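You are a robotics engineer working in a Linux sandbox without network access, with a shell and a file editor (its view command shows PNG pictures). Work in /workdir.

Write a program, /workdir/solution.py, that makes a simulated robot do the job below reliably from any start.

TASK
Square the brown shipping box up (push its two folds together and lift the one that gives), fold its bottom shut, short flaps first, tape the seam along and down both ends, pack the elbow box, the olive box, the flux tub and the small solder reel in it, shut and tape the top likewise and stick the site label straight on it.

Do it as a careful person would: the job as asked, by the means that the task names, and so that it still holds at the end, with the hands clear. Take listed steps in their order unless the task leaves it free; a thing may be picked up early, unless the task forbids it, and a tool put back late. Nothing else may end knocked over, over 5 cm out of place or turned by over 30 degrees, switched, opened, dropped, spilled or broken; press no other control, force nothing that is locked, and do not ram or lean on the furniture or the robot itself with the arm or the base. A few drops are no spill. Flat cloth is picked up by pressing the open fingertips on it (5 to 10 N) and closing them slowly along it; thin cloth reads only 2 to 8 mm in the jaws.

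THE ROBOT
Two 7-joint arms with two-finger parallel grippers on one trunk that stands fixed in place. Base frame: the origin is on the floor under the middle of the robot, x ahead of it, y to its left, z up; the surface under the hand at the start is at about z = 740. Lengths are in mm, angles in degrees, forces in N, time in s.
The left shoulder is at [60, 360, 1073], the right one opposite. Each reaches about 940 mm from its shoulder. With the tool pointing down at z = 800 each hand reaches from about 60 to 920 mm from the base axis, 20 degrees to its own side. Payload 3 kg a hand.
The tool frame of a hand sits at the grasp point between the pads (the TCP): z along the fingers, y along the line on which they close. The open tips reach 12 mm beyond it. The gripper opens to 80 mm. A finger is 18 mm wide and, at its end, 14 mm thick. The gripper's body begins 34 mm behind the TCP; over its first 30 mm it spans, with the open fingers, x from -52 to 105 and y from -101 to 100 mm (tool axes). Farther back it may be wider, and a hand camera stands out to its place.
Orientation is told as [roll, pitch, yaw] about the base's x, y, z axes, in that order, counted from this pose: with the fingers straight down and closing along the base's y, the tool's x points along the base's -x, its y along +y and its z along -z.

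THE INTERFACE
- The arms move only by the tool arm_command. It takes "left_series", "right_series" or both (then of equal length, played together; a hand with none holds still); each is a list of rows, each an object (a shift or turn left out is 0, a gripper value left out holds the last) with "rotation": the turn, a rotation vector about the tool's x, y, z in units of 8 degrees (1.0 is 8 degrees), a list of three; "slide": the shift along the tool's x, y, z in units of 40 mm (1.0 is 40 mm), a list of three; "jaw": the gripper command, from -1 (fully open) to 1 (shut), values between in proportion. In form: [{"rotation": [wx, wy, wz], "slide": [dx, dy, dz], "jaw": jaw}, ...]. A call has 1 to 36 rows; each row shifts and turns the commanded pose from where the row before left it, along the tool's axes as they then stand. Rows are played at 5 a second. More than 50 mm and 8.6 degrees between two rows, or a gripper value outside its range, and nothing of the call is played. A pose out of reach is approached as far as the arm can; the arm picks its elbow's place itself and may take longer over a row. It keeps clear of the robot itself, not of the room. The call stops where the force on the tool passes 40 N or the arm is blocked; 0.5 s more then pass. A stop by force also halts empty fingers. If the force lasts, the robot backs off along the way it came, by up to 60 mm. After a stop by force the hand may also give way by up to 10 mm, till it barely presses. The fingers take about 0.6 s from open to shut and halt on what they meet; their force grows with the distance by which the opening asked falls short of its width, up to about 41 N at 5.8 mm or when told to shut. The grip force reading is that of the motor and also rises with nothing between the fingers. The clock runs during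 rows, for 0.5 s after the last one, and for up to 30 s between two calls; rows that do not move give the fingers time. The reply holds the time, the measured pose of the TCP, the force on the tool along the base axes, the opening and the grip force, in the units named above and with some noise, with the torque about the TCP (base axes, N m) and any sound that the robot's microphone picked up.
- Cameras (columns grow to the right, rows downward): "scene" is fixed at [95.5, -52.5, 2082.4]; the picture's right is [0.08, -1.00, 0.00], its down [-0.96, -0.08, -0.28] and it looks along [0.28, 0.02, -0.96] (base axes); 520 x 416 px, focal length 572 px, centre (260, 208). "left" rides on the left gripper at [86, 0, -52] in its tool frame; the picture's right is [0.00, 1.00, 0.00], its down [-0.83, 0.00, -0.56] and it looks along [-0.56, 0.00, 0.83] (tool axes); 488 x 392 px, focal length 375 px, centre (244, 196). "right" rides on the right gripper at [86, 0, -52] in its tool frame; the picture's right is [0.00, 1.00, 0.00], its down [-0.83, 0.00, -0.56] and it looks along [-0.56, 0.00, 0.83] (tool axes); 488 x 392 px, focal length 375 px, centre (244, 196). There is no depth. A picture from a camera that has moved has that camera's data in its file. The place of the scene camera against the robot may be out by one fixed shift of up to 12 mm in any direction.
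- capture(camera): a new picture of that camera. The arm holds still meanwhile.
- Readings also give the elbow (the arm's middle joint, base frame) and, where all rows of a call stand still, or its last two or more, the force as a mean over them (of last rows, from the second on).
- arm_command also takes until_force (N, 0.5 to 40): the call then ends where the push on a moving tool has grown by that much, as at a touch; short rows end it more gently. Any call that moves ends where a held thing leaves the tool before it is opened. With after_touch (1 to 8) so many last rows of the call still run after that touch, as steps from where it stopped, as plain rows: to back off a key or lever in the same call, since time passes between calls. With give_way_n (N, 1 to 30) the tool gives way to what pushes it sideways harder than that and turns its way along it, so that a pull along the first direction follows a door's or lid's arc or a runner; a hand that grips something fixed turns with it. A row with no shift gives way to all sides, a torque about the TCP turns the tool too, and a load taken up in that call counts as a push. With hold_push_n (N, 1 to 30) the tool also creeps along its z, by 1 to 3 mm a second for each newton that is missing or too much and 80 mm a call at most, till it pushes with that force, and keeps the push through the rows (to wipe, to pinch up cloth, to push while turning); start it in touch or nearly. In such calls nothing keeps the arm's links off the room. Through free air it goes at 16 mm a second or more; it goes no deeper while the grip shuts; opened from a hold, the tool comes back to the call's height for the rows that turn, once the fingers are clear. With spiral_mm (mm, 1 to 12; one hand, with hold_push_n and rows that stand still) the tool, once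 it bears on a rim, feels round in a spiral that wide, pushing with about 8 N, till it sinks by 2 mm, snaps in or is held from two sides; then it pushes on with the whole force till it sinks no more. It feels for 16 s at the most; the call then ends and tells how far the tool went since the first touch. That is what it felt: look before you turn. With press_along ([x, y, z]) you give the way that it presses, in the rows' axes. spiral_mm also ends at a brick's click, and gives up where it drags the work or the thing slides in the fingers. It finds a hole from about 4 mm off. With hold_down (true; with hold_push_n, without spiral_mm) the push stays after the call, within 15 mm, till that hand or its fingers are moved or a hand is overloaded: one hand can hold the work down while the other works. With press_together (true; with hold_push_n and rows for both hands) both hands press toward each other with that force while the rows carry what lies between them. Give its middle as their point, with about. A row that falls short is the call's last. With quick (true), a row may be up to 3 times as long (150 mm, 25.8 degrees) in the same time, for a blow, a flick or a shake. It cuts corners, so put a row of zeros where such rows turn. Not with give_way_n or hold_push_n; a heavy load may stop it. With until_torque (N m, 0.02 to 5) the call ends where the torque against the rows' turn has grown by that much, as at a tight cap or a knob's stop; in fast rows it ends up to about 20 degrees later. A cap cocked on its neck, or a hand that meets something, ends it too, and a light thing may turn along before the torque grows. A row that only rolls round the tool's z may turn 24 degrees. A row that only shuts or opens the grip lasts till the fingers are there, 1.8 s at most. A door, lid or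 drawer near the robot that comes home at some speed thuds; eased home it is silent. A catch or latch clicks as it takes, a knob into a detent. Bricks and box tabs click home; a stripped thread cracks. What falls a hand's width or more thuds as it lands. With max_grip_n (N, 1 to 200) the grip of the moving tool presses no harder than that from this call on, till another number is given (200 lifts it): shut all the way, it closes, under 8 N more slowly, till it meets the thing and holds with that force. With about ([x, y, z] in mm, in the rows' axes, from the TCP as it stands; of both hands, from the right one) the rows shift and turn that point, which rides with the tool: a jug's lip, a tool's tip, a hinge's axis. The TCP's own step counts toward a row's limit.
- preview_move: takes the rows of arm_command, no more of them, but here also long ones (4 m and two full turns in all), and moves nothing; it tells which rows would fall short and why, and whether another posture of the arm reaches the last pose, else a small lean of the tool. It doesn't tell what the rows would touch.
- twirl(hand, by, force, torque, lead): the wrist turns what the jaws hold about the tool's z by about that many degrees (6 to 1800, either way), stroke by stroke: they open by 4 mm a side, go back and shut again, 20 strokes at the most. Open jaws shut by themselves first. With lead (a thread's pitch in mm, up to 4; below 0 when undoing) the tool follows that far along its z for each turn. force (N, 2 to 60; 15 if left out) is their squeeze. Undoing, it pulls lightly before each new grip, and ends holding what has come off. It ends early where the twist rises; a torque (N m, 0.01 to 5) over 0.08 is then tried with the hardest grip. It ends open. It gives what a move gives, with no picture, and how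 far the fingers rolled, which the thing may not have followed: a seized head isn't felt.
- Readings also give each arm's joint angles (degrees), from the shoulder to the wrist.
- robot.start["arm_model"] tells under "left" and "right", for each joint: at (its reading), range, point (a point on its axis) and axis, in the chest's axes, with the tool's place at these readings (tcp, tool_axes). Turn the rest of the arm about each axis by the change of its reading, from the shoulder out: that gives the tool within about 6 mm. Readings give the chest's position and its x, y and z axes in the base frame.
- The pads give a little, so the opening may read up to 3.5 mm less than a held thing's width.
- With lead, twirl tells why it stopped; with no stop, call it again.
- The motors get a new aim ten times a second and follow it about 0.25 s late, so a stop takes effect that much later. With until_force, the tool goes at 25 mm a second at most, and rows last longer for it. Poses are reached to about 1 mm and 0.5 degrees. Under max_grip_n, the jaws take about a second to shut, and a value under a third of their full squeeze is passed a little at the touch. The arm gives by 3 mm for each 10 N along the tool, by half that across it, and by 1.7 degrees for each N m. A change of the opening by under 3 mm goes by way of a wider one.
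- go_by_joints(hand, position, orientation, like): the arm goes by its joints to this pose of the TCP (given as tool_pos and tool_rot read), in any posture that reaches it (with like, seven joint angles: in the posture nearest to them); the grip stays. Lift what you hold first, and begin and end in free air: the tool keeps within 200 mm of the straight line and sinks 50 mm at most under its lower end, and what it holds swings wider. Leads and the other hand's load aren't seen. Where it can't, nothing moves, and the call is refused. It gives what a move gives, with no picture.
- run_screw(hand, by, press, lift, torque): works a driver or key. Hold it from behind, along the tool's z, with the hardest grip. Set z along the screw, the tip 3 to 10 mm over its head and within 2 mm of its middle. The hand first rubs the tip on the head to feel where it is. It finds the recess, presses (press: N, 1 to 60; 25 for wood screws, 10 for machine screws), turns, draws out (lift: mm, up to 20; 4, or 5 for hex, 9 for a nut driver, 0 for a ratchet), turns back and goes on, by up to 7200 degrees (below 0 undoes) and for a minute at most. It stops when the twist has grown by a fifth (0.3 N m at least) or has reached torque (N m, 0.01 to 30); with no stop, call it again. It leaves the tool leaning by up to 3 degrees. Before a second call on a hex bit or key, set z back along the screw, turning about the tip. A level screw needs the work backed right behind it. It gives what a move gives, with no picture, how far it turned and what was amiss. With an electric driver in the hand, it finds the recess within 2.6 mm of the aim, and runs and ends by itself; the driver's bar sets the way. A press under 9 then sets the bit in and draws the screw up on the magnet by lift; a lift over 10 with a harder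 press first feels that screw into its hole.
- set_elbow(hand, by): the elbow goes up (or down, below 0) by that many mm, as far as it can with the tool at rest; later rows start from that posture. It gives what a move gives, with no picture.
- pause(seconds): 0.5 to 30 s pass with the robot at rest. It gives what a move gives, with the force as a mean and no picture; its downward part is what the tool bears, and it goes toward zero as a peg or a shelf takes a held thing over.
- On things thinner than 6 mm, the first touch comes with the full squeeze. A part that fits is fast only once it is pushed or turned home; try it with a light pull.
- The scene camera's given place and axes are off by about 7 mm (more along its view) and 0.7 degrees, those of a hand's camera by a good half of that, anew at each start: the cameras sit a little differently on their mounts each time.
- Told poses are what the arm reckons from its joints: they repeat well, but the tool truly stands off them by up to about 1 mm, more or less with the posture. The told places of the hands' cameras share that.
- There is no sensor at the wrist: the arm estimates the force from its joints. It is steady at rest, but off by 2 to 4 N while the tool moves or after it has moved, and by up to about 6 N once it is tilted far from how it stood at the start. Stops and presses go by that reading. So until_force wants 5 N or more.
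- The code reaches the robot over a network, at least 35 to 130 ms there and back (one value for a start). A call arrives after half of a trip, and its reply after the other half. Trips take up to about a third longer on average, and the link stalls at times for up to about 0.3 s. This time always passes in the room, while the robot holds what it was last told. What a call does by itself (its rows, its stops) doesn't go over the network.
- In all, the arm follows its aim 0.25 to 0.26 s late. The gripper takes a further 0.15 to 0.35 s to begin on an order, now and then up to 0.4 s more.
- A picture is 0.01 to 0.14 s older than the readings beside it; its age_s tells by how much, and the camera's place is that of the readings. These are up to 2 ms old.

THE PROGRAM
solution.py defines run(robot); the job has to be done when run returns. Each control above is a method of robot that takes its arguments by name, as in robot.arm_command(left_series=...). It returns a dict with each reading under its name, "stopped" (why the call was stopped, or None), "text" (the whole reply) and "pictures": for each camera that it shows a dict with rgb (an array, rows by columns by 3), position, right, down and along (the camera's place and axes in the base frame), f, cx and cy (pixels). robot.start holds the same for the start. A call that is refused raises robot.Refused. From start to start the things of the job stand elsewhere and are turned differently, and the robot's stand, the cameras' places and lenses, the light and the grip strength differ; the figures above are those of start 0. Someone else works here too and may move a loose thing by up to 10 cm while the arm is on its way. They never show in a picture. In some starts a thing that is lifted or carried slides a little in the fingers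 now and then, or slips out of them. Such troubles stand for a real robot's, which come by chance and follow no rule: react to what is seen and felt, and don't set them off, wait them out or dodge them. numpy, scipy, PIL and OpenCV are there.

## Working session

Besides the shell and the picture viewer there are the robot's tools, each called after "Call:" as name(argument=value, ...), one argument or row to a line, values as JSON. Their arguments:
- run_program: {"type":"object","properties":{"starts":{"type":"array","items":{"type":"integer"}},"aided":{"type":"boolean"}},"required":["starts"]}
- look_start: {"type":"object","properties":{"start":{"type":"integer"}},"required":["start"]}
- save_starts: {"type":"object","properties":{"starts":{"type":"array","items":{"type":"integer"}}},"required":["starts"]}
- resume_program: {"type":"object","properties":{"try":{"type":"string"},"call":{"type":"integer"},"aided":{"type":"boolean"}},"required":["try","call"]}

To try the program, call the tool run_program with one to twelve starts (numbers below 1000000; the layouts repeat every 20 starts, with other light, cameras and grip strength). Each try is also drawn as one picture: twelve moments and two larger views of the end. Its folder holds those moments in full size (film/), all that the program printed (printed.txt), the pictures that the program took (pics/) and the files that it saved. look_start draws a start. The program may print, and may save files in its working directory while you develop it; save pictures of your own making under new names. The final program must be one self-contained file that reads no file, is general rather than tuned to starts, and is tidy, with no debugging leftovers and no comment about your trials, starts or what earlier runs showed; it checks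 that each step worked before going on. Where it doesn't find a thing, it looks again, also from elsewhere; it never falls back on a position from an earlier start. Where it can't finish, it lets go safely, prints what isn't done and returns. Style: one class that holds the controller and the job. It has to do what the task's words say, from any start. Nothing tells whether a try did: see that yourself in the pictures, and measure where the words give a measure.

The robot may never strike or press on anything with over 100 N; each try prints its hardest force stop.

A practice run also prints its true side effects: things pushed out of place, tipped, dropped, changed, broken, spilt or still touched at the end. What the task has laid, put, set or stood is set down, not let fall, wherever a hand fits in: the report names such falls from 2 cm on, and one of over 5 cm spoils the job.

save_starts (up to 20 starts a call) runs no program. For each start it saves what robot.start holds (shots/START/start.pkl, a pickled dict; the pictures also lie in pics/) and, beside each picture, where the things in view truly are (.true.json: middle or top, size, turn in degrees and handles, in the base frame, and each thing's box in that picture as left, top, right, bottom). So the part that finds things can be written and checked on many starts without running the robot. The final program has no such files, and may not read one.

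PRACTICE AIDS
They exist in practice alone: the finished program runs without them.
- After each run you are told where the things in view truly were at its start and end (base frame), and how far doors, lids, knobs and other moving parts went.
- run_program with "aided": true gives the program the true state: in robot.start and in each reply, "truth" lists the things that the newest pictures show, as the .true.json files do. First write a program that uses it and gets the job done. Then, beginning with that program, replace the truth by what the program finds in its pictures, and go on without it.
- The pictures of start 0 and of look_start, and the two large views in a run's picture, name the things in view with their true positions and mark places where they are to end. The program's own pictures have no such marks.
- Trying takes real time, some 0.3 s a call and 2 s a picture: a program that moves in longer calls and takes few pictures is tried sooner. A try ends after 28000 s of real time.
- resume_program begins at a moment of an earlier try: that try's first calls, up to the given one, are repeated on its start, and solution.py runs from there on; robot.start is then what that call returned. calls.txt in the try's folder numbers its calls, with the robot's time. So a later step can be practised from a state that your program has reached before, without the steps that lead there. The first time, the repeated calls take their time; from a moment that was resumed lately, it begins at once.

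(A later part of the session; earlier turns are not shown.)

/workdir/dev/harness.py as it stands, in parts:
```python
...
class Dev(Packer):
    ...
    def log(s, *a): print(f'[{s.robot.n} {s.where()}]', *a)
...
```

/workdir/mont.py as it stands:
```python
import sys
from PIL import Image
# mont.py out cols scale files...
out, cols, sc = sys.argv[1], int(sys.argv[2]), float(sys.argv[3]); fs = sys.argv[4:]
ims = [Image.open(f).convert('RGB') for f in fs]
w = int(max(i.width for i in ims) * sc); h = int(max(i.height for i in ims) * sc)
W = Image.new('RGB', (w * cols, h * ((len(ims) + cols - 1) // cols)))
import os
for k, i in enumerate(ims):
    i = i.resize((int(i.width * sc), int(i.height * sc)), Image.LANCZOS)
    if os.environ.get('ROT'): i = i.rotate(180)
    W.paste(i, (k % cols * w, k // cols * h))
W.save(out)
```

Call:
run_program(
  starts=[0,1,3,4,6,14,17,18],
  aided=true,
)

```text
start 0: the program ran to its end; ended at 222 s after 79 calls; force stops 0; side effects: order box back bottom is still touched; order box front bottom is still touched; order gun is still touched; picture: runs/069_start0/film.png
truly, at the start (base frame, mm): elbow box middle [354.0, 299.0, 764.0], turned 6.0 degrees; brown shipping box inside top [384.0, -153.0, 828.0], turned -73.0 degrees; olive box middle [461.0, 220.0, 760.0], turned 6.0 degrees; flux tub middle [454.0, 310.0, 764.0], turned 6.0 degrees; small solder reel middle [359.0, 209.0, 759.0], turned 6.0 degrees; site label middle [590.0, 61.0, 815.0], turned -108.0 degrees; brown shipping box front top flap middle [517.0, -112.0, 742.0], turned to 0.0 degrees (shut 90.0, open 0.0); brown shipping box left top flap middle [503.0, -80.0, 749.0], turned to 0.0 degrees (shut 90.0, open 0.0); brown shipping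 box back top flap middle [567.0, -275.0, 752.0], turned to 0.0 degrees (shut 90.0, open 0.0); brown shipping box left wall middle [417.0, -106.0, 749.0], turned to 2.0 degrees (shut 90.0, open 0.0); label feeder middle [615.0, 53.0, 777.0], turned -108.0 degrees; brown shipping box back wall middle [477.0, -302.0, 752.0], turned to 178.0 degrees (shut 90.0, open 0.0); order tray middle [404.0, 259.0, 746.0], turned 6.0 degrees; shipping box leaflet middle [854.0, -196.0, 873.0], turned -93.0 degrees; brown shipping box left bottom flap middle [331.0, -133.0, 749.0], turned to 0.0 degrees (shut 90.0, open 0.0); brown shipping box front bottom flap middle [337.0, -167.0, 742.0], turned to 0.0 degrees (shut 90.0, open 0.0)
truly, at the end (base frame, mm): brown shipping box middle [406.0, -174.0, 876.0], turned -94.0 degrees; elbow box middle [354.0, 299.0, 764.0], turned 6.0 degrees; brown shipping box inside top [492.0, -180.0, 921.0], turned -94.0 degrees; olive box middle [461.0, 220.0, 760.0], turned 6.0 degrees; flux tub middle [454.0, 310.0, 764.0], turned 6.0 degrees; small solder reel middle [359.0, 209.0, 759.0], turned 6.0 degrees; site label middle [590.0, 61.0, 815.0], turned -108.0 degrees; brown shipping box left wall middle [501.0, -57.0, 876.0], turned to 91.0 degrees (shut 90.0, open 0.0); brown shipping box back bottom flap middle [536.0, -180.0, 927.0], turned to 90.3 degrees (shut 90.0, open 0.0); brown shipping box front bottom flap middle [449.0, -177.0, 927.0], turned to 90.5 degrees (shut 90.0, open 0.0); red tape gun middle [487.0, -290.0, 1079.0], turned 83.0 degrees; brown shipping box left top flap middle [501.0, -57.0, 786.0], turned to 0.0 degrees (shut 90.0, open 0.0); brown shipping box right bottom flap middle [486.0, -257.0, 920.0], turned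 to 94.3 degrees (shut 90.0, open 0.0); brown shipping box front top flap middle [406.0, -174.0, 783.0], turned to 0.5 degrees (shut 90.0, open 0.0); brown shipping box right wall middle [484.0, -300.0, 876.0], turned to 91.0 degrees (shut 90.0, open 0.0); label feeder middle [615.0, 53.0, 777.0], turned -108.0 degrees
truly, parts that move: brown shipping box front top flap turns from 90 (shut) to 0 (open) degrees: 0 at the start, 0 to 2.5 on the way, 0.5 at the end; brown shipping box left top flap turns from 90 (shut) to 0 (open) degrees: 0 at the start, 0 to 0 on the way, 0 at the end; brown shipping box back top flap turns from 90 (shut) to 0 (open) degrees: 0 at the start, -0.9 to 1 on the way, 1 at the end; brown shipping box left wall turns from 90 (shut) to 0 (open) degrees: 2 at the start, 2 to 130.6 on the way, 91 at the end; brown shipping box back wall turns from 90 (shut) to 0 (open) degrees: 178 at the start, 49.4 to 178 on the way, 89 at the end; brown shipping box left bottom flap turns from 90 (shut) to 0 (open) degrees: 0 at the start, 0 to 149.9 on the way, 92.7 at the end; brown shipping box front bottom flap turns from 90 (shut) to 0 (open) degrees: 0 at the start, 0 to 90.5 on the way, 90.5 at the end; brown shipping box back bottom flap turns from 90 (shut) to 0 (open) degrees: 0 at the start, 0 to 90.4 on the way, 90.3 at the end
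TROUBLE tape its bottom a pose was out of reach ['tape_bottom:841', 'tape:835', 'run_tape:801', 'roll:1058', 'roll:763']

start 1: the program ran to its end; ended at 188 s after 69 calls; force stops 0; side effects: order gun is still touched; picture: runs/069_start1/film.png
truly, at the start (base frame, mm): elbow box middle [623.0, 253.0, 764.0], turned -83.0 degrees; brown shipping box inside top [527.0, -209.0, 828.0], turned -87.0 degrees; olive box middle [545.0, 146.0, 760.0], turned -83.0 degrees; flux tub middle [635.0, 154.0, 764.0], turned -83.0 degrees; small solder reel middle [533.0, 248.0, 759.0], turned -83.0 degrees; site label middle [762.0, 26.0, 815.0], turned -84.0 degrees; order tray middle [583.0, 203.0, 746.0], turned -83.0 degrees; brown shipping box back top flap middle [675.0, -370.0, 752.0], turned to 0.0 degrees (shut 90.0, open 0.0); brown shipping box back wall middle [581.0, -376.0, 752.0], turned to 178.0 degrees (shut 90.0, open 0.0); brown shipping box front top flap middle [665.0, -201.0, 742.0], turned to 0.0 degrees (shut 90.0, open 0.0); brown shipping box left top flap middle [659.0, -166.0, 749.0], turned to 0.0 degrees (shut 90.0, open 0.0); brown shipping box left wall middle [569.0, -171.0, 749.0], turned to 2.0 degrees (shut 90.0, open 0.0); brown shipping box back bottom flap middle [487.0, -381.0, 752.0], turned to 0.0 degrees (shut 90.0, open 0.0); brown shipping box front bottom flap middle [477.0, -212.0, 742.0], turned to 0.0 degrees (shut 90.0, open 0.0); brown shipping box left bottom flap middle [479.0, -176.0, 749.0], turned to 0.0 degrees (shut 90.0, open 0.0); shipping box leaflet middle [945.0, -343.0, 873.0], turned -89.0 degrees
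truly, at the end (base frame, mm): brown shipping box middle [433.0, -157.0, 876.0], turned -94.0 degrees; elbow box middle [623.0, 253.0, 764.0], turned -83.0 degrees; brown shipping box inside top [520.0, -162.0, 921.0], turned -94.0 degrees; olive box middle [545.0, 146.0, 760.0], turned -83.0 degrees; flux tub middle [635.0, 154.0, 764.0], turned -83.0 degrees; small solder reel middle [533.0, 248.0, 759.0], turned -83.0 degrees; site label middle [762.0, 26.0, 815.0], turned -84.0 degrees; brown shipping box front bottom flap middle [467.0, -159.0, 953.0], turned to 52.4 degrees (shut 90.0, open 0.0); brown shipping box right bottom flap middle [514.0, -239.0, 923.0], turned to 90.3 degrees (shut 90.0, open 0.0); red tape gun middle [756.0, -552.0, 1047.0], turned -144.0 degrees; brown shipping box left bottom flap middle [526.0, -82.0, 923.0], turned to 90.1 degrees (shut 90.0, open 0.0); brown shipping box back bottom flap middle [572.0, -161.0, 953.0], turned to 53.1 degrees (shut 90.0, open 0.0); brown shipping box left wall middle [527.0, -39.0, 876.0], turned to 91.5 degrees (shut 90.0, open 0.0); brown shipping box front top flap middle [434.0, -157.0, 783.0], turned to 0.8 degrees (shut 90.0, open 0.0); brown shipping box back wall middle [607.0, -163.0, 876.0], turned to 88.5 degrees (shut 90.0, open 0.0); brown shipping box left top flap middle [527.0, -39.0, 787.0], turned to 0.0 degrees (shut 90.0, open 0.0)
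truly, parts that move: brown shipping box back top flap turns from 90 (shut) to 0 (open) degrees: 0 at the start, -0.3 to 0.6 on the way, 0 at the end; brown shipping box back wall turns from 90 (shut) to 0 (open) degrees: 178 at the start, 49.2 to 178 on the way, 88.5 at the end; brown shipping box front top flap turns from 90 (shut) to 0 (open) degrees: 0 at the start, 0 to 0.8 on the way, 0.8 at the end; brown shipping box left top flap turns from 90 (shut) to 0 (open) degrees: 0 at the start, 0 to 0 on the way, 0 at the end; brown shipping box left wall turns from 90 (shut) to 0 (open) degrees: 2 at the start, 2 to 130.8 on the way, 91.5 at the end; brown shipping box back bottom flap turns from 90 (shut) to 0 (open) degrees: 0 at the start, 0 to 90.3 on the way, 53.1 at the end; brown shipping box front bottom flap turns from 90 (shut) to 0 (open) degrees: 0 at the start, 0 to 89.2 on the way, 52.4 at the end; brown shipping box left bottom flap turns from 90 (shut) to 0 (open) degrees: 0 at the start, 0 to 148.5 on the way, 90.1 at the end
TROUBLE tape its bottom the right hand found no way: it found no way there; nothing moved ['tape_bottom:841', 'tape:835', 'run_tape:788', 'travel:274', 'swing:1046']

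start 3: the program ran to its end; ended at 97 s after 36 calls; force stops 1, the hardest at 40 N; side effects: order box left bottom is still touched; order box right bottom is still touched; order box front bottom is still touched; picture: runs/069_start3/film.png
truly, at the start (base frame, mm): elbow box middle [404.0, 86.0, 764.0], turned 96.0 degrees; brown shipping box inside top [401.0, -185.0, 828.0], turned -74.0 degrees; olive box middle [484.0, 192.0, 760.0], turned 96.0 degrees; flux tub middle [394.0, 186.0, 764.0], turned 96.0 degrees; small solder reel middle [494.0, 91.0, 759.0], turned 96.0 degrees; site label middle [663.0, 139.0, 815.0], turned -66.0 degrees; label feeder middle [686.0, 149.0, 777.0], turned -66.0 degrees; order tray middle [444.0, 136.0, 746.0], turned 96.0 degrees; brown shipping box back top flap middle [580.0, -311.0, 752.0], turned to 0.0 degrees (shut 90.0, open 0.0); brown shipping box back wall middle [490.0, -337.0, 752.0], turned to 178.0 degrees (shut 90.0, open 0.0); shipping box leaflet middle [870.0, -298.0, 873.0], turned -103.0 degrees; brown shipping box back bottom flap middle [399.0, -362.0, 752.0], turned to 0.0 degrees (shut 90.0, open 0.0); red tape gun middle [533.0, -552.0, 769.0], turned -18.0 degrees; brown shipping box front top flap middle [535.0, -148.0, 742.0], turned to 0.0 degrees (shut 90.0, open 0.0); brown shipping box left top flap middle [521.0, -115.0, 749.0], turned to 0.0 degrees (shut 90.0, open 0.0); brown shipping box left wall middle [435.0, -139.0, 749.0], turned to 2.0 degrees (shut 90.0, open 0.0)
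truly, at the end (base frame, mm): brown shipping box middle [403.0, -158.0, 876.0], turned -90.0 degrees; elbow box middle [404.0, 86.0, 764.0], turned 96.0 degrees; brown shipping box inside top [490.0, -158.0, 921.0], turned -90.0 degrees; olive box middle [484.0, 192.0, 760.0], turned 96.0 degrees; flux tub middle [394.0, 186.0, 764.0], turned 96.0 degrees; small solder reel middle [494.0, 91.0, 759.0], turned 96.0 degrees; site label middle [663.0, 139.0, 815.0], turned -66.0 degrees; brown shipping box left bottom flap middle [490.0, -78.0, 937.0], turned to 71.0 degrees (shut 90.0, open 0.0); brown shipping box right bottom flap middle [491.0, -238.0, 928.0], turned to 83.8 degrees (shut 90.0, open 0.0); brown shipping box right wall middle [491.0, -280.0, 876.0], turned to 89.6 degrees (shut 90.0, open 0.0); brown shipping box left wall middle [490.0, -37.0, 876.0], turned to 89.6 degrees (shut 90.0, open 0.0); brown shipping box back bottom flap middle [577.0, -159.0, 970.0], turned to 0.0 degrees (shut 90.0, open 0.0); brown shipping box right top flap middle [491.0, -281.0, 787.0], turned to -0.0 degrees (shut 90.0, open 0.0); brown shipping box front bottom flap middle [405.0, -158.0, 970.0], turned to 1.5 degrees (shut 90.0, open 0.0); brown shipping box back wall middle [577.0, -159.0, 876.0], turned to 90.4 degrees (shut 90.0, open 0.0); brown shipping box left top flap middle [490.0, -37.0, 787.0], turned to 0.0 degrees (shut 90.0, open 0.0)
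truly, parts that move: brown shipping box back top flap turns from 90 (shut) to 0 (open) degrees: 0 at the start, 0 to 0 on the way, 0 at the end; brown shipping box back wall turns from 90 (shut) to 0 (open) degrees: 178 at the start, 49.9 to 178 on the way, 90.4 at the end; brown shipping box back bottom flap turns from 90 (shut) to 0 (open) degrees: 0 at the start, 0 to 0 on the way, 0 at the end; brown shipping box front top flap turns from 90 (shut) to 0 (open) degrees: 0 at the start, 0 to 0 on the way, 0 at the end; brown shipping box left top flap turns from 90 (shut) to 0 (open) degrees: 0 at the start, 0 to 0 on the way, 0 at the end; brown shipping box left wall turns from 90 (shut) to 0 (open) degrees: 2 at the start, 2 to 130.1 on the way, 89.6 at the end; brown shipping box front bottom flap turns from 90 (shut) to 0 (open) degrees: 0 at the start, 0 to 1.5 on the way, 1.5 at the end; brown shipping box left bottom flap turns from 90 (shut) to 0 (open) degrees: 0 at the start, 0 to 71.2 on the way, 71 at the end
TROUBLE fold its bottom shut stopped in row 14 (left hand): the force on the tool passed its limit at 40 N (the readings are from after the stop); the commanded pose is now the measured one ['fold_bottom:653', 'fold_flaps:632', 'move_both:244']

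start 4: the program ran to its end; ended at 19 s after 11 calls; force stops 1, the hardest at 40 N; side effects: none; picture: runs/069_start4/film.png
truly, at the start (base frame, mm): brown shipping box middle [688.0, -158.0, 742.0], turned -66.0 degrees; elbow box middle [593.0, 217.0, 764.0], turned -87.0 degrees; brown shipping box inside top [647.0, -177.0, 828.0], turned -66.0 degrees; olive box middle [508.0, 116.0, 760.0], turned -87.0 degrees; flux tub middle [598.0, 117.0, 764.0], turned -87.0 degrees; small solder reel middle [503.0, 217.0, 759.0], turned -87.0 degrees; site label middle [760.0, 102.0, 815.0], turned -109.0 degrees; brown shipping box left bottom flap middle [591.0, -163.0, 749.0], turned to 0.0 degrees (shut 90.0, open 0.0); brown shipping box front bottom flap middle [602.0, -197.0, 742.0], turned to 0.0 degrees (shut 90.0, open 0.0); order tray middle [550.0, 170.0, 746.0], turned -87.0 degrees; brown shipping box left wall middle [673.0, -126.0, 749.0], turned to 2.0 degrees (shut 90.0, open 0.0); brown shipping box back bottom flap middle [672.0, -352.0, 752.0], turned to 0.0 degrees (shut 90.0, open 0.0); label feeder middle [785.0, 93.0, 777.0], turned -109.0 degrees; brown shipping box back wall middle [757.0, -313.0, 752.0], turned to 178.0 degrees (shut 90.0, open 0.0); brown shipping box left top flap middle [755.0, -89.0, 749.0], turned to 0.0 degrees (shut 90.0, open 0.0); brown shipping box front top flap middle [773.0, -120.0, 742.0], turned to 0.0 degrees (shut 90.0, open 0.0)
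truly, at the end (base frame, mm): brown shipping box middle [688.0, -158.0, 742.0], turned -66.0 degrees; elbow box middle [593.0, 217.0, 764.0], turned -87.0 degrees; brown shipping box inside top [647.0, -177.0, 828.0], turned -66.0 degrees; olive box middle [508.0, 116.0, 760.0], turned -87.0 degrees; flux tub middle [598.0, 117.0, 764.0], turned -87.0 degrees; small solder reel middle [503.0, 217.0, 759.0], turned -87.0 degrees; site label middle [760.0, 102.0, 815.0], turned -109.0 degrees; brown shipping box right wall middle [772.0, -346.0, 745.0], turned to 2.0 degrees (shut 90.0, open 0.0); brown shipping box left wall middle [673.0, -126.0, 749.0], turned to 2.0 degrees (shut 90.0, open 0.0); brown shipping box right bottom flap middle [690.0, -382.0, 745.0], turned to -0.0 degrees (shut 90.0, open 0.0); brown shipping box left bottom flap middle [591.0, -163.0, 749.0], turned to 0.0 degrees (shut 90.0, open 0.0); brown shipping box right top flap middle [854.0, -308.0, 745.0], turned to -0.0 degrees (shut 90.0, open 0.0); brown shipping box back wall middle [757.0, -313.0, 752.0], turned to 178.0 degrees (shut 90.0, open 0.0); brown shipping box left top flap middle [755.0, -89.0, 749.0], turned to 0.0 degrees (shut 90.0, open 0.0); brown shipping box back bottom flap middle [672.0, -352.0, 752.0], turned to 0.0 degrees (shut 90.0, open 0.0); brown shipping box front bottom flap middle [602.0, -197.0, 742.0], turned to 0.0 degrees (shut 90.0, open 0.0)
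truly, parts that move: brown shipping box left bottom flap turns from 90 (shut) to 0 (open) degrees: 0 at the start, 0 to 0 on the way, 0 at the end; brown shipping box front bottom flap turns from 90 (shut) to 0 (open) degrees: 0 at the start, 0 to 0 on the way, 0 at the end; brown shipping box left wall turns from 90 (shut) to 0 (open) degrees: 2 at the start, 2 to 2 on the way, 2 at the end; brown shipping box back bottom flap turns from 90 (shut) to 0 (open) degrees: 0 at the start, 0 to 0 on the way, 0 at the end; brown shipping box back wall turns from 90 (shut) to 0 (open) degrees: 178 at the start, 178 to 178 on the way, 178 at the end; brown shipping box left top flap turns from 90 (shut) to 0 (open) degrees: 0 at the start, 0 to 0 on the way, 0 at the end; brown shipping box front top flap turns from 90 (shut) to 0 (open) degrees: 0 at the start, 0 to 0 on the way, 0 at the end; brown shipping box back top flap turns from 90 (shut) to 0 (open) degrees: 0 at the start, 0 to 0 on the way, 0 at the end
TROUBLE square the box up stopped in row 5 (right hand): the force on the tool passed its limit at 40 N (the readings are from after the stop); the commanded pose is now the measured one ['square_up:545', 'move_both:244']

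start 6: the program ran to its end; ended at 18 s after 11 calls; force stops 1, the hardest at 58 N; side effects: none; picture: runs/069_start6/film.png
truly, at the start (base frame, mm): elbow box middle [452.0, 174.0, 764.0], turned -82.0 degrees; brown shipping box inside top [454.0, -149.0, 828.0], turned -87.0 degrees; olive box middle [375.0, 66.0, 760.0], turned -82.0 degrees; flux tub middle [465.0, 75.0, 764.0], turned -82.0 degrees; site label middle [598.0, 82.0, 815.0], turned -104.0 degrees; brown shipping box back top flap middle [603.0, -310.0, 752.0], turned to 0.0 degrees (shut 90.0, open 0.0); shipping box leaflet middle [849.0, -226.0, 873.0], turned -100.0 degrees; brown shipping box back wall middle [509.0, -316.0, 752.0], turned to 178.0 degrees (shut 90.0, open 0.0); label feeder middle [623.0, 76.0, 777.0], turned -104.0 degrees; brown shipping box front top flap middle [593.0, -141.0, 742.0], turned to 0.0 degrees (shut 90.0, open 0.0); brown shipping box left top flap middle [587.0, -106.0, 749.0], turned to 0.0 degrees (shut 90.0, open 0.0); brown shipping box back bottom flap middle [415.0, -321.0, 752.0], turned to 0.0 degrees (shut 90.0, open 0.0); brown shipping box left wall middle [497.0, -111.0, 749.0], turned to 2.0 degrees (shut 90.0, open 0.0); red tape gun middle [495.0, -530.0, 769.0], turned 11.0 degrees; order tray middle [413.0, 124.0, 746.0], turned -82.0 degrees; brown shipping box front bottom flap middle [405.0, -152.0, 742.0], turned to 0.0 degrees (shut 90.0, open 0.0)
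truly, at the end (base frame, mm): brown shipping box middle [499.0, -146.0, 742.0], turned -87.0 degrees; elbow box middle [452.0, 174.0, 764.0], turned -82.0 degrees; brown shipping box inside top [454.0, -149.0, 828.0], turned -87.0 degrees; olive box middle [375.0, 66.0, 760.0], turned -82.0 degrees; flux tub middle [465.0, 75.0, 764.0], turned -82.0 degrees; small solder reel middle [362.0, 168.0, 759.0], turned -82.0 degrees; site label middle [598.0, 82.0, 815.0], turned -104.0 degrees; red tape gun middle [494.0, -534.0, 772.0], turned 8.0 degrees; brown shipping box left wall middle [497.0, -111.0, 749.0], turned to 2.0 degrees (shut 90.0, open 0.0); brown shipping box left bottom flap middle [407.0, -116.0, 749.0], turned to 0.0 degrees (shut 90.0, open 0.0); brown shipping box left top flap middle [587.0, -106.0, 749.0], turned to 0.0 degrees (shut 90.0, open 0.0); brown shipping box right top flap middle [601.0, -346.0, 745.0], turned to -0.0 degrees (shut 90.0, open 0.0); brown shipping box back wall middle [509.0, -316.0, 752.0], turned to 178.0 degrees (shut 90.0, open 0.0); brown shipping box right bottom flap middle [421.0, -356.0, 745.0], turned to -0.0 degrees (shut 90.0, open 0.0); order tray middle [413.0, 124.0, 746.0], turned -82.0 degrees; label feeder middle [623.0, 76.0, 777.0], turned -104.0 degrees
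truly, parts that move: brown shipping box back top flap turns from 90 (shut) to 0 (open) degrees: 0 at the start, 0 to 0 on the way, 0 at the end; brown shipping box back wall turns from 90 (shut) to 0 (open) degrees: 178 at the start, 178 to 178 on the way, 178 at the end; brown shipping box front top flap turns from 90 (shut) to 0 (open) degrees: 0 at the start, 0 to 0 on the way, 0 at the end; brown shipping box left top flap turns from 90 (shut) to 0 (open) degrees: 0 at the start, 0 to 0 on the way, 0 at the end; brown shipping box back bottom flap turns from 90 (shut) to 0 (open) degrees: 0 at the start, 0 to 0 on the way, 0 at the end; brown shipping box left wall turns from 90 (shut) to 0 (open) degrees: 2 at the start, 2 to 2 on the way, 2 at the end; brown shipping box front bottom flap turns from 90 (shut) to 0 (open) degrees: 0 at the start, 0 to 0 on the way, 0 at the end; brown shipping box left bottom flap turns from 90 (shut) to 0 (open) degrees: 0 at the start, 0 to 0 on the way, 0 at the end
TROUBLE square the box up stopped in row 5 (right hand): the force on the tool passed its limit at 58 N (the readings are from after the stop); the commanded pose is now the measured one ['square_up:545', 'move_both:244']

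start 14: the program ran to its end; ended at 229 s after 87 calls; force stops 0; side effects: order box back bottom is still touched; order box front bottom is still touched; order gun is still touched; picture: runs/069_start14/film.png
truly, at the start (base frame, mm): elbow box middle [438.0, 370.0, 764.0], turned -73.0 degrees; brown shipping box inside top [375.0, -33.0, 828.0], turned -92.0 degrees; olive box middle [382.0, 251.0, 760.0], turned -73.0 degrees; flux tub middle [468.0, 275.0, 764.0], turned -73.0 degrees; small solder reel middle [351.0, 348.0, 759.0], turned -73.0 degrees; site label middle [599.0, 202.0, 815.0], turned -101.0 degrees; brown shipping box left top flap middle [510.0, -2.0, 749.0], turned to 0.0 degrees (shut 90.0, open 0.0); brown shipping box front top flap middle [513.0, -38.0, 742.0], turned to 0.0 degrees (shut 90.0, open 0.0); brown shipping box left wall middle [420.0, 0.0, 749.0], turned to 2.0 degrees (shut 90.0, open 0.0); brown shipping box back top flap middle [508.0, -207.0, 752.0], turned to 0.0 degrees (shut 90.0, open 0.0); brown shipping box left bottom flap middle [331.0, 3.0, 749.0], turned to 0.0 degrees (shut 90.0, open 0.0); brown shipping box back wall middle [414.0, -204.0, 752.0], turned to 178.0 degrees (shut 90.0, open 0.0); brown shipping box front bottom flap middle [326.0, -32.0, 742.0], turned to 0.0 degrees (shut 90.0, open 0.0); brown shipping box back bottom flap middle [320.0, -202.0, 752.0], turned to 0.0 degrees (shut 90.0, open 0.0); order tray middle [409.0, 314.0, 746.0], turned -73.0 degrees; label feeder middle [625.0, 197.0, 777.0], turned -101.0 degrees
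truly, at the end (base frame, mm): brown shipping box middle [396.0, -155.0, 876.0], turned -94.0 degrees; elbow box middle [438.0, 370.0, 764.0], turned -73.0 degrees; brown shipping box inside top [483.0, -161.0, 921.0], turned -94.0 degrees; olive box middle [382.0, 251.0, 760.0], turned -73.0 degrees; flux tub middle [468.0, 275.0, 764.0], turned -73.0 degrees; small solder reel middle [351.0, 348.0, 759.0], turned -73.0 degrees; site label middle [599.0, 202.0, 815.0], turned -101.0 degrees; brown shipping box back bottom flap middle [527.0, -161.0, 927.0], turned to 90.3 degrees (shut 90.0, open 0.0); brown shipping box front bottom flap middle [439.0, -158.0, 927.0], turned to 90.3 degrees (shut 90.0, open 0.0); brown shipping box left bottom flap middle [490.0, -81.0, 923.0], turned to 90.8 degrees (shut 90.0, open 0.0); red tape gun middle [499.0, 15.0, 1023.0], turned 63.0 degrees; brown shipping box left wall middle [492.0, -38.0, 876.0], turned to 91.1 degrees (shut 90.0, open 0.0); brown shipping box front top flap middle [400.0, -155.0, 783.0], turned to 4.1 degrees (shut 90.0, open 0.0); brown shipping box left top flap middle [492.0, -38.0, 786.0], turned to 0.0 degrees (shut 90.0, open 0.0); shipping box leaflet middle [868.0, 5.0, 873.0], turned -101.0 degrees; label feeder middle [625.0, 197.0, 777.0], turned -101.0 degrees
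truly, parts that move: brown shipping box left top flap turns from 90 (shut) to 0 (open) degrees: 0 at the start, 0 to 0 on the way, 0 at the end; brown shipping box front top flap turns from 90 (shut) to 0 (open) degrees: 0 at the start, 0 to 4.2 on the way, 4.1 at the end; brown shipping box left wall turns from 90 (shut) to 0 (open) degrees: 2 at the start, 2 to 130.3 on the way, 91.1 at the end; brown shipping box back top flap turns from 90 (shut) to 0 (open) degrees: 0 at the start, -0.9 to 0.1 on the way, -0.1 at the end; brown shipping box left bottom flap turns from 90 (shut) to 0 (open) degrees: 0 at the start, 0 to 149.8 on the way, 90.8 at the end; brown shipping box back wall turns from 90 (shut) to 0 (open) degrees: 178 at the start, 49.7 to 178 on the way, 88.9 at the end; brown shipping box front bottom flap turns from 90 (shut) to 0 (open) degrees: 0 at the start, 0 to 90.3 on the way, 90.3 at the end; brown shipping box back bottom flap turns from 90 (shut) to 0 (open) degrees: 0 at the start, 0 to 90.3 on the way, 90.3 at the end
TROUBLE tape its bottom the box gives way to the tape gun ['tape_bottom:841', 'tape:835', 'run_tape:793']

start 17: the program ran to its end; ended at 17 s after 11 calls; force stops 1, the hardest at 40 N; side effects: order tray is still touched; picture: runs/069_start17/film.png
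truly, at the start (base frame, mm): brown shipping box middle [445.0, -135.0, 742.0], turned -90.0 degrees; elbow box middle [359.0, 72.0, 764.0], turned 91.0 degrees; brown shipping box inside top [400.0, -135.0, 828.0], turned -90.0 degrees; olive box middle [448.0, 170.0, 760.0], turned 91.0 degrees; flux tub middle [358.0, 172.0, 764.0], turned 91.0 degrees; small solder reel middle [449.0, 68.0, 759.0], turned 91.0 degrees; site label middle [589.0, 90.0, 815.0], turned -90.0 degrees; label feeder middle [615.0, 90.0, 777.0], turned -90.0 degrees; brown shipping box back wall middle [445.0, -305.0, 752.0], turned to 178.0 degrees (shut 90.0, open 0.0); brown shipping box back top flap middle [539.0, -305.0, 752.0], turned to 0.0 degrees (shut 90.0, open 0.0); order tray middle [404.0, 117.0, 746.0], turned 91.0 degrees; brown shipping box back bottom flap middle [351.0, -305.0, 752.0], turned to 0.0 degrees (shut 90.0, open 0.0); brown shipping box front top flap middle [539.0, -135.0, 742.0], turned to 0.0 degrees (shut 90.0, open 0.0); brown shipping box left wall middle [445.0, -100.0, 749.0], turned to 2.0 degrees (shut 90.0, open 0.0); brown shipping box left top flap middle [535.0, -100.0, 749.0], turned to 0.0 degrees (shut 90.0, open 0.0); brown shipping box front bottom flap middle [351.0, -135.0, 742.0], turned to 0.0 degrees (shut 90.0, open 0.0)
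truly, at the end (base frame, mm): brown shipping box middle [445.0, -135.0, 742.0], turned -90.0 degrees; elbow box middle [359.0, 72.0, 764.0], turned 91.0 degrees; brown shipping box inside top [400.0, -135.0, 828.0], turned -90.0 degrees; olive box middle [448.0, 170.0, 760.0], turned 91.0 degrees; flux tub middle [358.0, 172.0, 764.0], turned 91.0 degrees; small solder reel middle [450.0, 68.0, 759.0], turned 91.0 degrees; site label middle [589.0, 90.0, 815.0], turned -90.0 degrees; brown shipping box right wall middle [445.0, -340.0, 745.0], turned to 2.0 degrees (shut 90.0, open 0.0); brown shipping box left wall middle [445.0, -100.0, 749.0], turned to 2.0 degrees (shut 90.0, open 0.0); red tape gun middle [465.0, -539.0, 769.0], turned 0.0 degrees; order tray middle [404.0, 117.0, 746.0], turned 91.0 degrees; brown shipping box right bottom flap middle [355.0, -340.0, 745.0], turned to -0.0 degrees (shut 90.0, open 0.0); brown shipping box left top flap middle [535.0, -100.0, 749.0], turned to 0.0 degrees (shut 90.0, open 0.0); brown shipping box back wall middle [445.0, -305.0, 752.0], turned to 178.0 degrees (shut 90.0, open 0.0); brown shipping box left bottom flap middle [355.0, -100.0, 749.0], turned to 0.0 degrees (shut 90.0, open 0.0); brown shipping box right top flap middle [535.0, -340.0, 745.0], turned to -0.0 degrees (shut 90.0, open 0.0)
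truly, parts that move: brown shipping box back wall turns from 90 (shut) to 0 (open) degrees: 178 at the start, 178 to 178 on the way, 178 at the end; brown shipping box back top flap turns from 90 (shut) to 0 (open) degrees: 0 at the start, 0 to 0 on the way, 0 at the end; brown shipping box back bottom flap turns from 90 (shut) to 0 (open) degrees: 0 at the start, 0 to 0 on the way, 0 at the end; brown shipping box front top flap turns from 90 (shut) to 0 (open) degrees: 0 at the start, 0 to 0 on the way, 0 at the end; brown shipping box left wall turns from 90 (shut) to 0 (open) degrees: 2 at the start, 2 to 2 on the way, 2 at the end; brown shipping box left top flap turns from 90 (shut) to 0 (open) degrees: 0 at the start, 0 to 0 on the way, 0 at the end; brown shipping box front bottom flap turns from 90 (shut) to 0 (open) degrees: 0 at the start, 0 to 0 on the way, 0 at the end; brown shipping box left bottom flap turns from 90 (shut) to 0 (open) degrees: 0 at the start, 0 to 0 on the way, 0 at the end
TROUBLE square the box up stopped in row 5 (left hand): the force on the tool passed its limit at 40 N (the readings are from after the stop); the commanded pose is now the measured one ['square_up:545', 'move_both:244']

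start 18: the program ran to its end; ended at 180 s after 69 calls; force stops 0; side effects: order gun is still touched; picture: runs/069_start18/film.png
truly, at the start (base frame, mm): elbow box middle [500.0, 263.0, 764.0], turned -157.0 degrees; brown shipping box inside top [475.0, -47.0, 828.0], turned -75.0 degrees; olive box middle [375.0, 308.0, 760.0], turned -157.0 degrees; flux tub middle [407.0, 224.0, 764.0], turned -157.0 degrees; small solder reel middle [470.0, 348.0, 759.0], turned -157.0 degrees; site label middle [671.0, 218.0, 815.0], turned -86.0 degrees; brown shipping box back wall middle [561.0, -200.0, 752.0], turned to 178.0 degrees (shut 90.0, open 0.0); brown shipping box back top flap middle [652.0, -177.0, 752.0], turned to 0.0 degrees (shut 90.0, open 0.0); brown shipping box back bottom flap middle [471.0, -224.0, 752.0], turned to 0.0 degrees (shut 90.0, open 0.0); brown shipping box front top flap middle [609.0, -12.0, 742.0], turned to 0.0 degrees (shut 90.0, open 0.0); brown shipping box left wall middle [510.0, -2.0, 749.0], turned to 2.0 degrees (shut 90.0, open 0.0); order tray middle [441.0, 287.0, 746.0], turned -157.0 degrees; brown shipping box left top flap middle [597.0, 21.0, 749.0], turned to 0.0 degrees (shut 90.0, open 0.0); brown shipping box front bottom flap middle [428.0, -59.0, 742.0], turned to 0.0 degrees (shut 90.0, open 0.0); brown shipping box left bottom flap middle [423.0, -24.0, 749.0], turned to 0.0 degrees (shut 90.0, open 0.0); red tape gun middle [584.0, -458.0, 769.0], turned 17.0 degrees
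truly, at the end (base frame, mm): brown shipping box middle [406.0, -156.0, 876.0], turned -94.0 degrees; elbow box middle [500.0, 263.0, 764.0], turned -157.0 degrees; brown shipping box inside top [492.0, -162.0, 921.0], turned -94.0 degrees; olive box middle [375.0, 308.0, 760.0], turned -157.0 degrees; flux tub middle [407.0, 224.0, 764.0], turned -157.0 degrees; small solder reel middle [470.0, 348.0, 759.0], turned -157.0 degrees; site label middle [671.0, 218.0, 815.0], turned -86.0 degrees; red tape gun middle [751.0, -410.0, 952.0], turned -167.0 degrees; brown shipping box back bottom flap middle [545.0, -161.0, 954.0], turned to 52.1 degrees (shut 90.0, open 0.0); brown shipping box right bottom flap middle [486.0, -238.0, 922.0], turned to 91.1 degrees (shut 90.0, open 0.0); brown shipping box right wall middle [484.0, -281.0, 876.0], turned to 91.6 degrees (shut 90.0, open 0.0); brown shipping box back wall middle [579.0, -163.0, 876.0], turned to 88.4 degrees (shut 90.0, open 0.0); order tray middle [441.0, 287.0, 746.0], turned -157.0 degrees; brown shipping box right top flap middle [484.0, -281.0, 787.0], turned to -0.0 degrees (shut 90.0, open 0.0); brown shipping box back top flap middle [579.0, -163.0, 783.0], turned to 0.0 degrees (shut 90.0, open 0.0); brown shipping box left wall middle [501.0, -38.0, 876.0], turned to 91.6 degrees (shut 90.0, open 0.0)
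truly, parts that move: brown shipping box back wall turns from 90 (shut) to 0 (open) degrees: 178 at the start, 48.9 to 178 on the way, 88.4 at the end; brown shipping box back top flap turns from 90 (shut) to 0 (open) degrees: 0 at the start, -0.2 to 0 on the way, 0 at the end; brown shipping box back bottom flap turns from 90 (shut) to 0 (open) degrees: 0 at the start, 0 to 88.7 on the way, 52.1 at the end; brown shipping box front top flap turns from 90 (shut) to 0 (open) degrees: 0 at the start, 0 to 0.8 on the way, 0.8 at the end; brown shipping box left wall turns from 90 (shut) to 0 (open) degrees: 2 at the start, 2 to 131.1 on the way, 91.6 at the end; brown shipping box left top flap turns from 90 (shut) to 0 (open) degrees: 0 at the start, 0 to 0 on the way, 0 at the end; brown shipping box front bottom flap turns from 90 (shut) to 0 (open) degrees: 0 at the start, 0 to 88 on the way, 51.6 at the end; brown shipping box left bottom flap turns from 90 (shut) to 0 (open) degrees: 0 at the start, 0 to 149.7 on the way, 90.8 at the end
TROUBLE tape its bottom the tape gun sits askew in the fingers ['tape_bottom:841', 'tape:834', 'take_gun:707', 'sight_gun:1056']
```

```bash
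cd /workdir; for i in 0 1 3 4 6 14 17 18; do grep "^box" runs/069_start$i/log.txt | cut -c1-170; done; for i in 4 6 17; do echo "--- $i"; tail -4 runs/069_start$i/log.txt | cut -c1-200; done; python3 mont.py v/a.png 3 1.25 $(for i in 4 6 17; do ls runs/069_start$i/film/*.png | sed -n 12p; done); ls runs/069_start4/film
```

```text
box [ 453.4 -216.    17. ] gun [ 527.2 -547.4   -9. ] label [592.7  61.3 -18.2] work [ 490.  -181.1    0. ] [ 490. -216.    0.] mount [-0.6  0.8 -4.4] [-1.2 -2.1  2.3]
box [ 573.4 -289.     3.2] gun [ 597.1 -619.7   23.4] label [763.5  26.2   7.1] work [ 520. -160.    0.] [ 520. -240.    0.] mount [  3.    2.2 -10.7] [-1.2  2.5 -2.5]
box [ 469.  -253.1   15.4] gun [ 539.  -550.3  -17.8] label [665.  140.8  23.8] work [ 490. -160.    0.] [ 490. -240.    0.] mount [-2.  -0.5 -5.9] [-3.2 -2.4  2.6]
box [ 717.9 -233.2   24.8] gun [ 611.1 -603.6   25.5] label [759.9  97.4 -19. ] work [ 518.9 -160.     0. ] [ 518.9 -233.2    0. ] mount [-0.5  0.1 -0. ] [ 1.  -0.7 -5.5]
box [ 501.2 -230.6    3.5] gun [ 493.6 -530.2   11.6] label [598.   79.3 -13.4] work [ 490. -160.    0.] [ 490.  -230.6    0. ] mount [ 2.6 -5.   7.3] [-0.2  4.8  9.3]
box [ 417.5 -116.    -2.7] gun [ 475.6 -480.5  -17.8] label [599.9 206.5 -11.8] work [ 490. -160.    0.] [ 490. -130.    0.] mount [ 1.7  2.4 -3.6] [ 1.8  1.5 -4. ]
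box [ 444.1 -216.8   -0.5] gun [ 465.6 -538.    -0.2] label [586.9  89.3  -0.6] work [ 490. -160.    0.] [ 490.  -216.8    0. ] mount [ 0.9 -0.8  2.3] [ 0.5 -2.1 -0. ]
box [ 539.5 -119.3   14.7] gun [ 587.  -458.3   16.6] label [672.6 216.3   4.3] work [ 490. -160.    0.] [ 490. -130.    0.] mount [ 0.1 -0.6  9.1] [-0.6 -5.3 -9.9]
--- 4
== 1 square the box up (call 6)
[9] found box [ 720.3 -236.    24.5] true [647.0, -177.0, 828.0] -66.0 bw=178 lw=2
[11 square_up:545] STOP stopped in row 5 (right hand): the force on the tool passed its limit at 40 N (the readings are from after the [627.8 -32.6 753.3] [ 812.6 -439.2  753.9]
TROUBLE square the box up stopped in row 5 (right hand): the force on the tool passed its limit at 40 N (the readings are from after the stop); the commanded pose is now the measured one ['square_up:5
--- 6
== 1 square the box up (call 6)
[9] found box [ 502.7 -232.9    3.5] true [454.0, -149.0, 828.0] -87.0 bw=178 lw=2
[11 square_up:545] STOP stopped in row 5 (right hand): the force on the tool passed its limit at 58 N (the readings are from after the [489.4  -9.5 779.3] [ 522.3 -453.7  797.2]
TROUBLE square the box up stopped in row 5 (right hand): the force on the tool passed its limit at 58 N (the readings are from after the stop); the commanded pose is now the measured one ['square_up:5
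--- 17
== 1 square the box up (call 6)
[9] found box [ 444.4 -219.5   -0.4] true [400.0, -135.0, 828.0] -90.0 bw=178 lw=2
[11 square_up:545] STOP stopped in row 5 (left hand): the force on the tool passed its limit at 40 N (the readings are from after the  [446.2   3.5 764.4] [ 442.9 -442.   764. ]
TROUBLE square the box up stopped in row 5 (left hand): the force on the tool passed its limit at 40 N (the readings are from after the stop); the commanded pose is now the measured one ['square_up:54
00_0s.png
01_0s.png
02_6s.png
03_6s.png
04_6s.png
05_11s.png
06_11s.png
07_17s.png
08_17s.png
09_17s.png
10_19s.png
11_19s.png
```

View /workdir/v/a.png

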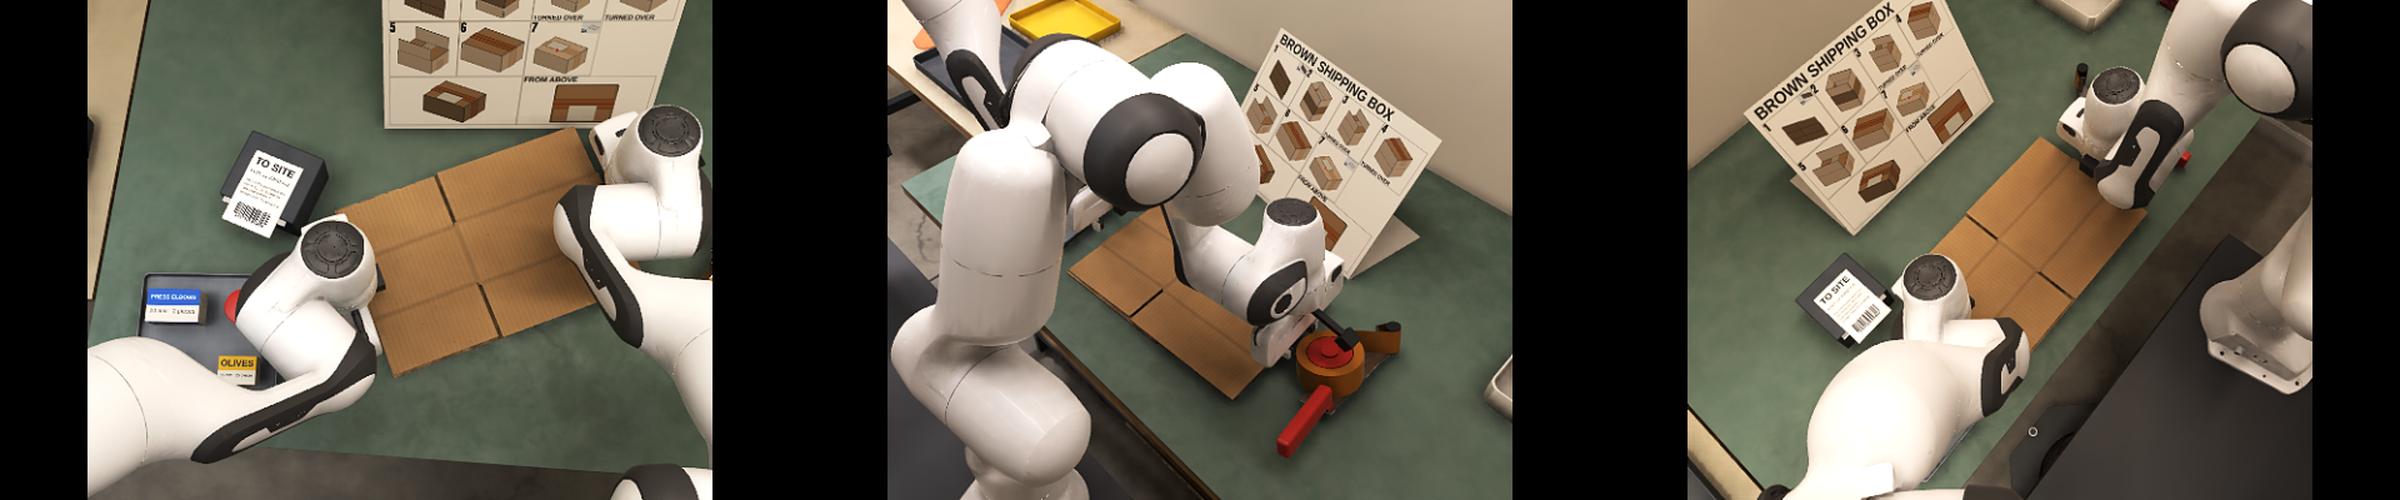

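```bash
cd /workdir
echo "--- 3"; tail -6 runs/069_start3/log.txt | cut -c1-200; for i in 0 1 14 18; do echo "--- $i"; sed -n '/== 4/,$p' runs/069_start$i/log.txt | grep -v "\] F " | cut -c1-210; done
```

```text
--- 3
[29 quarter_turn:592] F [-1.8  1.3 -1. ] [ 2.4 -1.3 -1.7] 50.0 50.0
[33] found box [ 492.4 -157.9    0.1] true [490.0, -159.0, 921.0] -90.0 bw=91 lw=89 rw=89
== 3 fold its bottom shut (call 33)
[36 fold_flaps:632] STOP stopped in row 14 (left hand): the force on the tool passed its limit at 40 N (the readings are from after the [495.6 -31.1 951.7] [ 494.1 -286.3  941.3]
[36 fold_flaps:632] F [ 0.8 -1.1  3.3] [ 2.6 -0.6  2.6] 80.0 80.0
TROUBLE fold its bottom shut stopped in row 14 (left hand): the force on the tool passed its limit at 40 N (the readings are from after the stop); the commanded pose is now the measured one ['fold_bot
--- 0
== 4 tape its bottom (call 48)
[50] found box [ 493.7 -173.2   -4.1] true [492.0, -180.0, 921.0] -94.0 bbf=52 bw=89 fbf=52 lbf=91 lw=91 rbf=91 rw=91
[52] found tape gun [ 526.5 -549.2   -9.6] true [523.0, -551.0, 769.0] -9.0 
[59 take_gun:703] STOP stopped in row 9 (right hand): the force on the tool changed by as much as was asked; the commanded pose now l [ 450.8  299.2 1149.7] [ 703.8 -596.9 1020.2]
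[61 sight_gun:1056] gun reach 267.6 [-23.7  32.5 264.8]
[63 swing:1046] swing left [ 39.  26.  38. 101. -60.  85. -51.] [ 94.  24. -26. 103. -39.  70. -62.]
[65 travel:266] LIMIT right [ 111.9   25.5 -144.7  109.8   34.1   96.7 -208.8]
[66 run_tape:789] roller [-161.1   40. ] [-165.7   43.1    1.4] 22.0
[69 run_tape:792] roller [-146.1  -48. ] [-146.2  -47.4    0.6] 22.0
[70 press_on_wall:775] heard: rip
[70 press_on_wall:775] roller [-118.1  -48. ] [-128.8  -48.5    1.2] 22.0
[71 press_on_wall:775] roller [-118.1  -48. ] [-129.2  -48.1    0.9] 22.0
[72 press_on_wall:775] roller [-118.1  -48. ] [-130.2  -48.2    1.2] 22.0
[73 run_tape:794] heard: rip
[73 run_tape:794] roller [-118.1   -4. ] [-129.1   -4.6    0.2] 22.1
[74 run_tape:795] heard: rip
[74 run_tape:795] roller [-98.1   5.   -3. ] [-99.7  13.3   0.5] 22.0
[76 run_tape:797] heard: rip, rip, rip, rip, rip
[76 run_tape:797] LIMIT right [ 132.8   34.3 -147.7  130.4   44.2   84.4 -201.2]
[76 run_tape:797] roller [ 60.   4. -25.] [55.2  9.5  1.4] 22.3
[79 run_tape:801] right hand out of reach, approached as far as the arm can: row 8 (row 8: joint 3, 7 at its end (1 is at the shoulder); short by 5.0 mm and 1.0 degrees)
[79 run_tape:801] LIMIT right [ 141.5   24.6 -164.4  133.2   44.5   83.8 -209.3]
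[79 run_tape:801] [501 -94 943] [ 76  22 -35 117  62  40 -97] [ 149  195 1340] [ 481 -386 1161] [ 142   25 -164  133   44   84 -209] [  28 -306 1393]
TROUBLE tape its bottom a pose was out of reach ['tape_bottom:841', 'tape:835', 'run_tape:801', 'roll:1058', 'roll:763']
--- 1
== 4 tape its bottom (call 50)
[52] found box [ 519.3 -158.7   -4. ] true [520.0, -162.0, 921.0] -94.0 bbf=53 bw=88 fbf=52 lbf=90 lw=92 rbf=90 rw=92
[54] found tape gun [ 598.8 -620.3   23.5] true [599.0, -622.0, 769.0] 23.0 
[59 grip:198] LIMIT right [ -93.2   52.5   79.6  110.2  -47.1   47.2 -201.2]
[61 take_gun:703] STOP stopped in row 9 (right hand): the force on the tool changed by as much as was asked; the commanded pose now l [ 450.8  299.6 1150. ] [ 773.5 -563.6 1020.5]
[62 take_gun:706] LIMIT right [ -47.8   52.8   61.7   58.9  -44.6   89.4 -202.3]
[63 sight_gun:1056] gun reach 267.9 [-24.5  32.5 265. ]
[65 swing:1046] swing left [-56. -42. 112. 107. -10.  58. -81.] [ 92.  23. -27. 104. -40.  68. -63.]
[67 travel:266] right hand out of reach, approached as far as the arm can: row 3 (row 3: joint 7 at its end (1 is at the shoulder); short by 45.0 mm and 0.0 degrees)
[67 travel:266] LIMIT right [ -31.8   58.1   64.7   26.7  -53.9  107.6 -209.8]
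[67 travel:266] [ 407 -155  989] [ 91  25 -26 105 -40  66 -61] [  93  159 1329] [ 772 -564 1169] [ -32   58   65   27  -54  108 -210] [ 343 -448 1210]
[68 travel:272] right hand out of reach, approached as far as the arm can: row 1 (row 1: joint 7 at its end (1 is at the shoulder); short by 40.0 mm and 0.0 degrees)
[68 travel:272] [ 407 -155  989] [ 91  25 -26 105 -40  66 -61] [  93  159 1329] [ 771 -563 1174] [ -32   58   64   27  -53  108 -210] [ 342 -448 1213]
TROUBLE tape its bottom the right hand found no way: it found no way there; nothing moved ['tape_bottom:841', 'tape:835', 'run_tape:788', 'travel:274', 'swing:1046']
--- 14
== 4 tape its bottom (call 54)
[56] found box [ 486.9 -158.4   -4.2] true [488.0, -162.0, 921.0] -94.0 bbf=53 bw=89 fbf=52 lbf=91 lw=91 rbf=91 rw=91
[58] found tape gun [ 476.8 -480.6  -17.9] true [476.0, -482.0, 769.0] -18.0 
[66] found tape gun [ 503.5 -478.7  -17.3] true [503.0, -481.0, 769.0] -18.0 
[73 take_gun:703] STOP stopped in row 7 (right hand): the force on the tool changed by as much as was asked; the commanded pose now l [ 449.5  300.2 1149.6] [ 673.2 -550.1 1023.1]
[75 sight_gun:1056] gun reach 270.5 [-13.   32.5 269.1]
[77 swing:1046] swing left [-56. -34. 118. 109. -20.  61. -73.] [ 94.  21. -26. 107. -40.  70. -60.]
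[80 run_tape:789] roller [-161.1   40. ] [-163.2   42.1    0.6] 22.0
[83 run_tape:792] roller [-146.1  -48. ] [-146.2  -47.7    0.3] 22.0
[84 press_on_wall:775] heard: rip
[84 press_on_wall:775] roller [-118.1  -48. ] [-128.9  -48.3   -0.7] 22.0
[85 press_on_wall:775] roller [-118.1  -48. ] [-128.7  -47.9   -0.2] 22.2
[86 press_on_wall:775] roller [-118.1  -48. ] [-129.1  -48.2   -0.4] 22.2
[87 press_on_wall:775] roller [-118.1  -48. ] [-129.3  -47.7   -0.3] 22.4
TROUBLE tape its bottom the box gives way to the tape gun ['tape_bottom:841', 'tape:835', 'run_tape:793']
--- 18
== 4 tape its bottom (call 56)
[58] found box [ 494.1 -158.4   -4.2] true [492.0, -162.0, 921.0] -94.0 bbf=52 bw=88 fbf=52 lbf=91 lw=92 rbf=91 rw=92
[60] found tape gun [ 584.6 -458.5   16.5] true [584.0, -458.0, 769.0] 17.0 
[67 take_gun:703] STOP stopped in row 8 (right hand): the force on the tool changed by as much as was asked; the commanded pose now l [ 450.2  299.6 1151.6] [ 765.3 -422.5 1022.3]
TROUBLE tape its bottom the tape gun sits askew in the fingers ['tape_bottom:841', 'tape:834', 'take_gun:707', 'sight_gun:1056']
```

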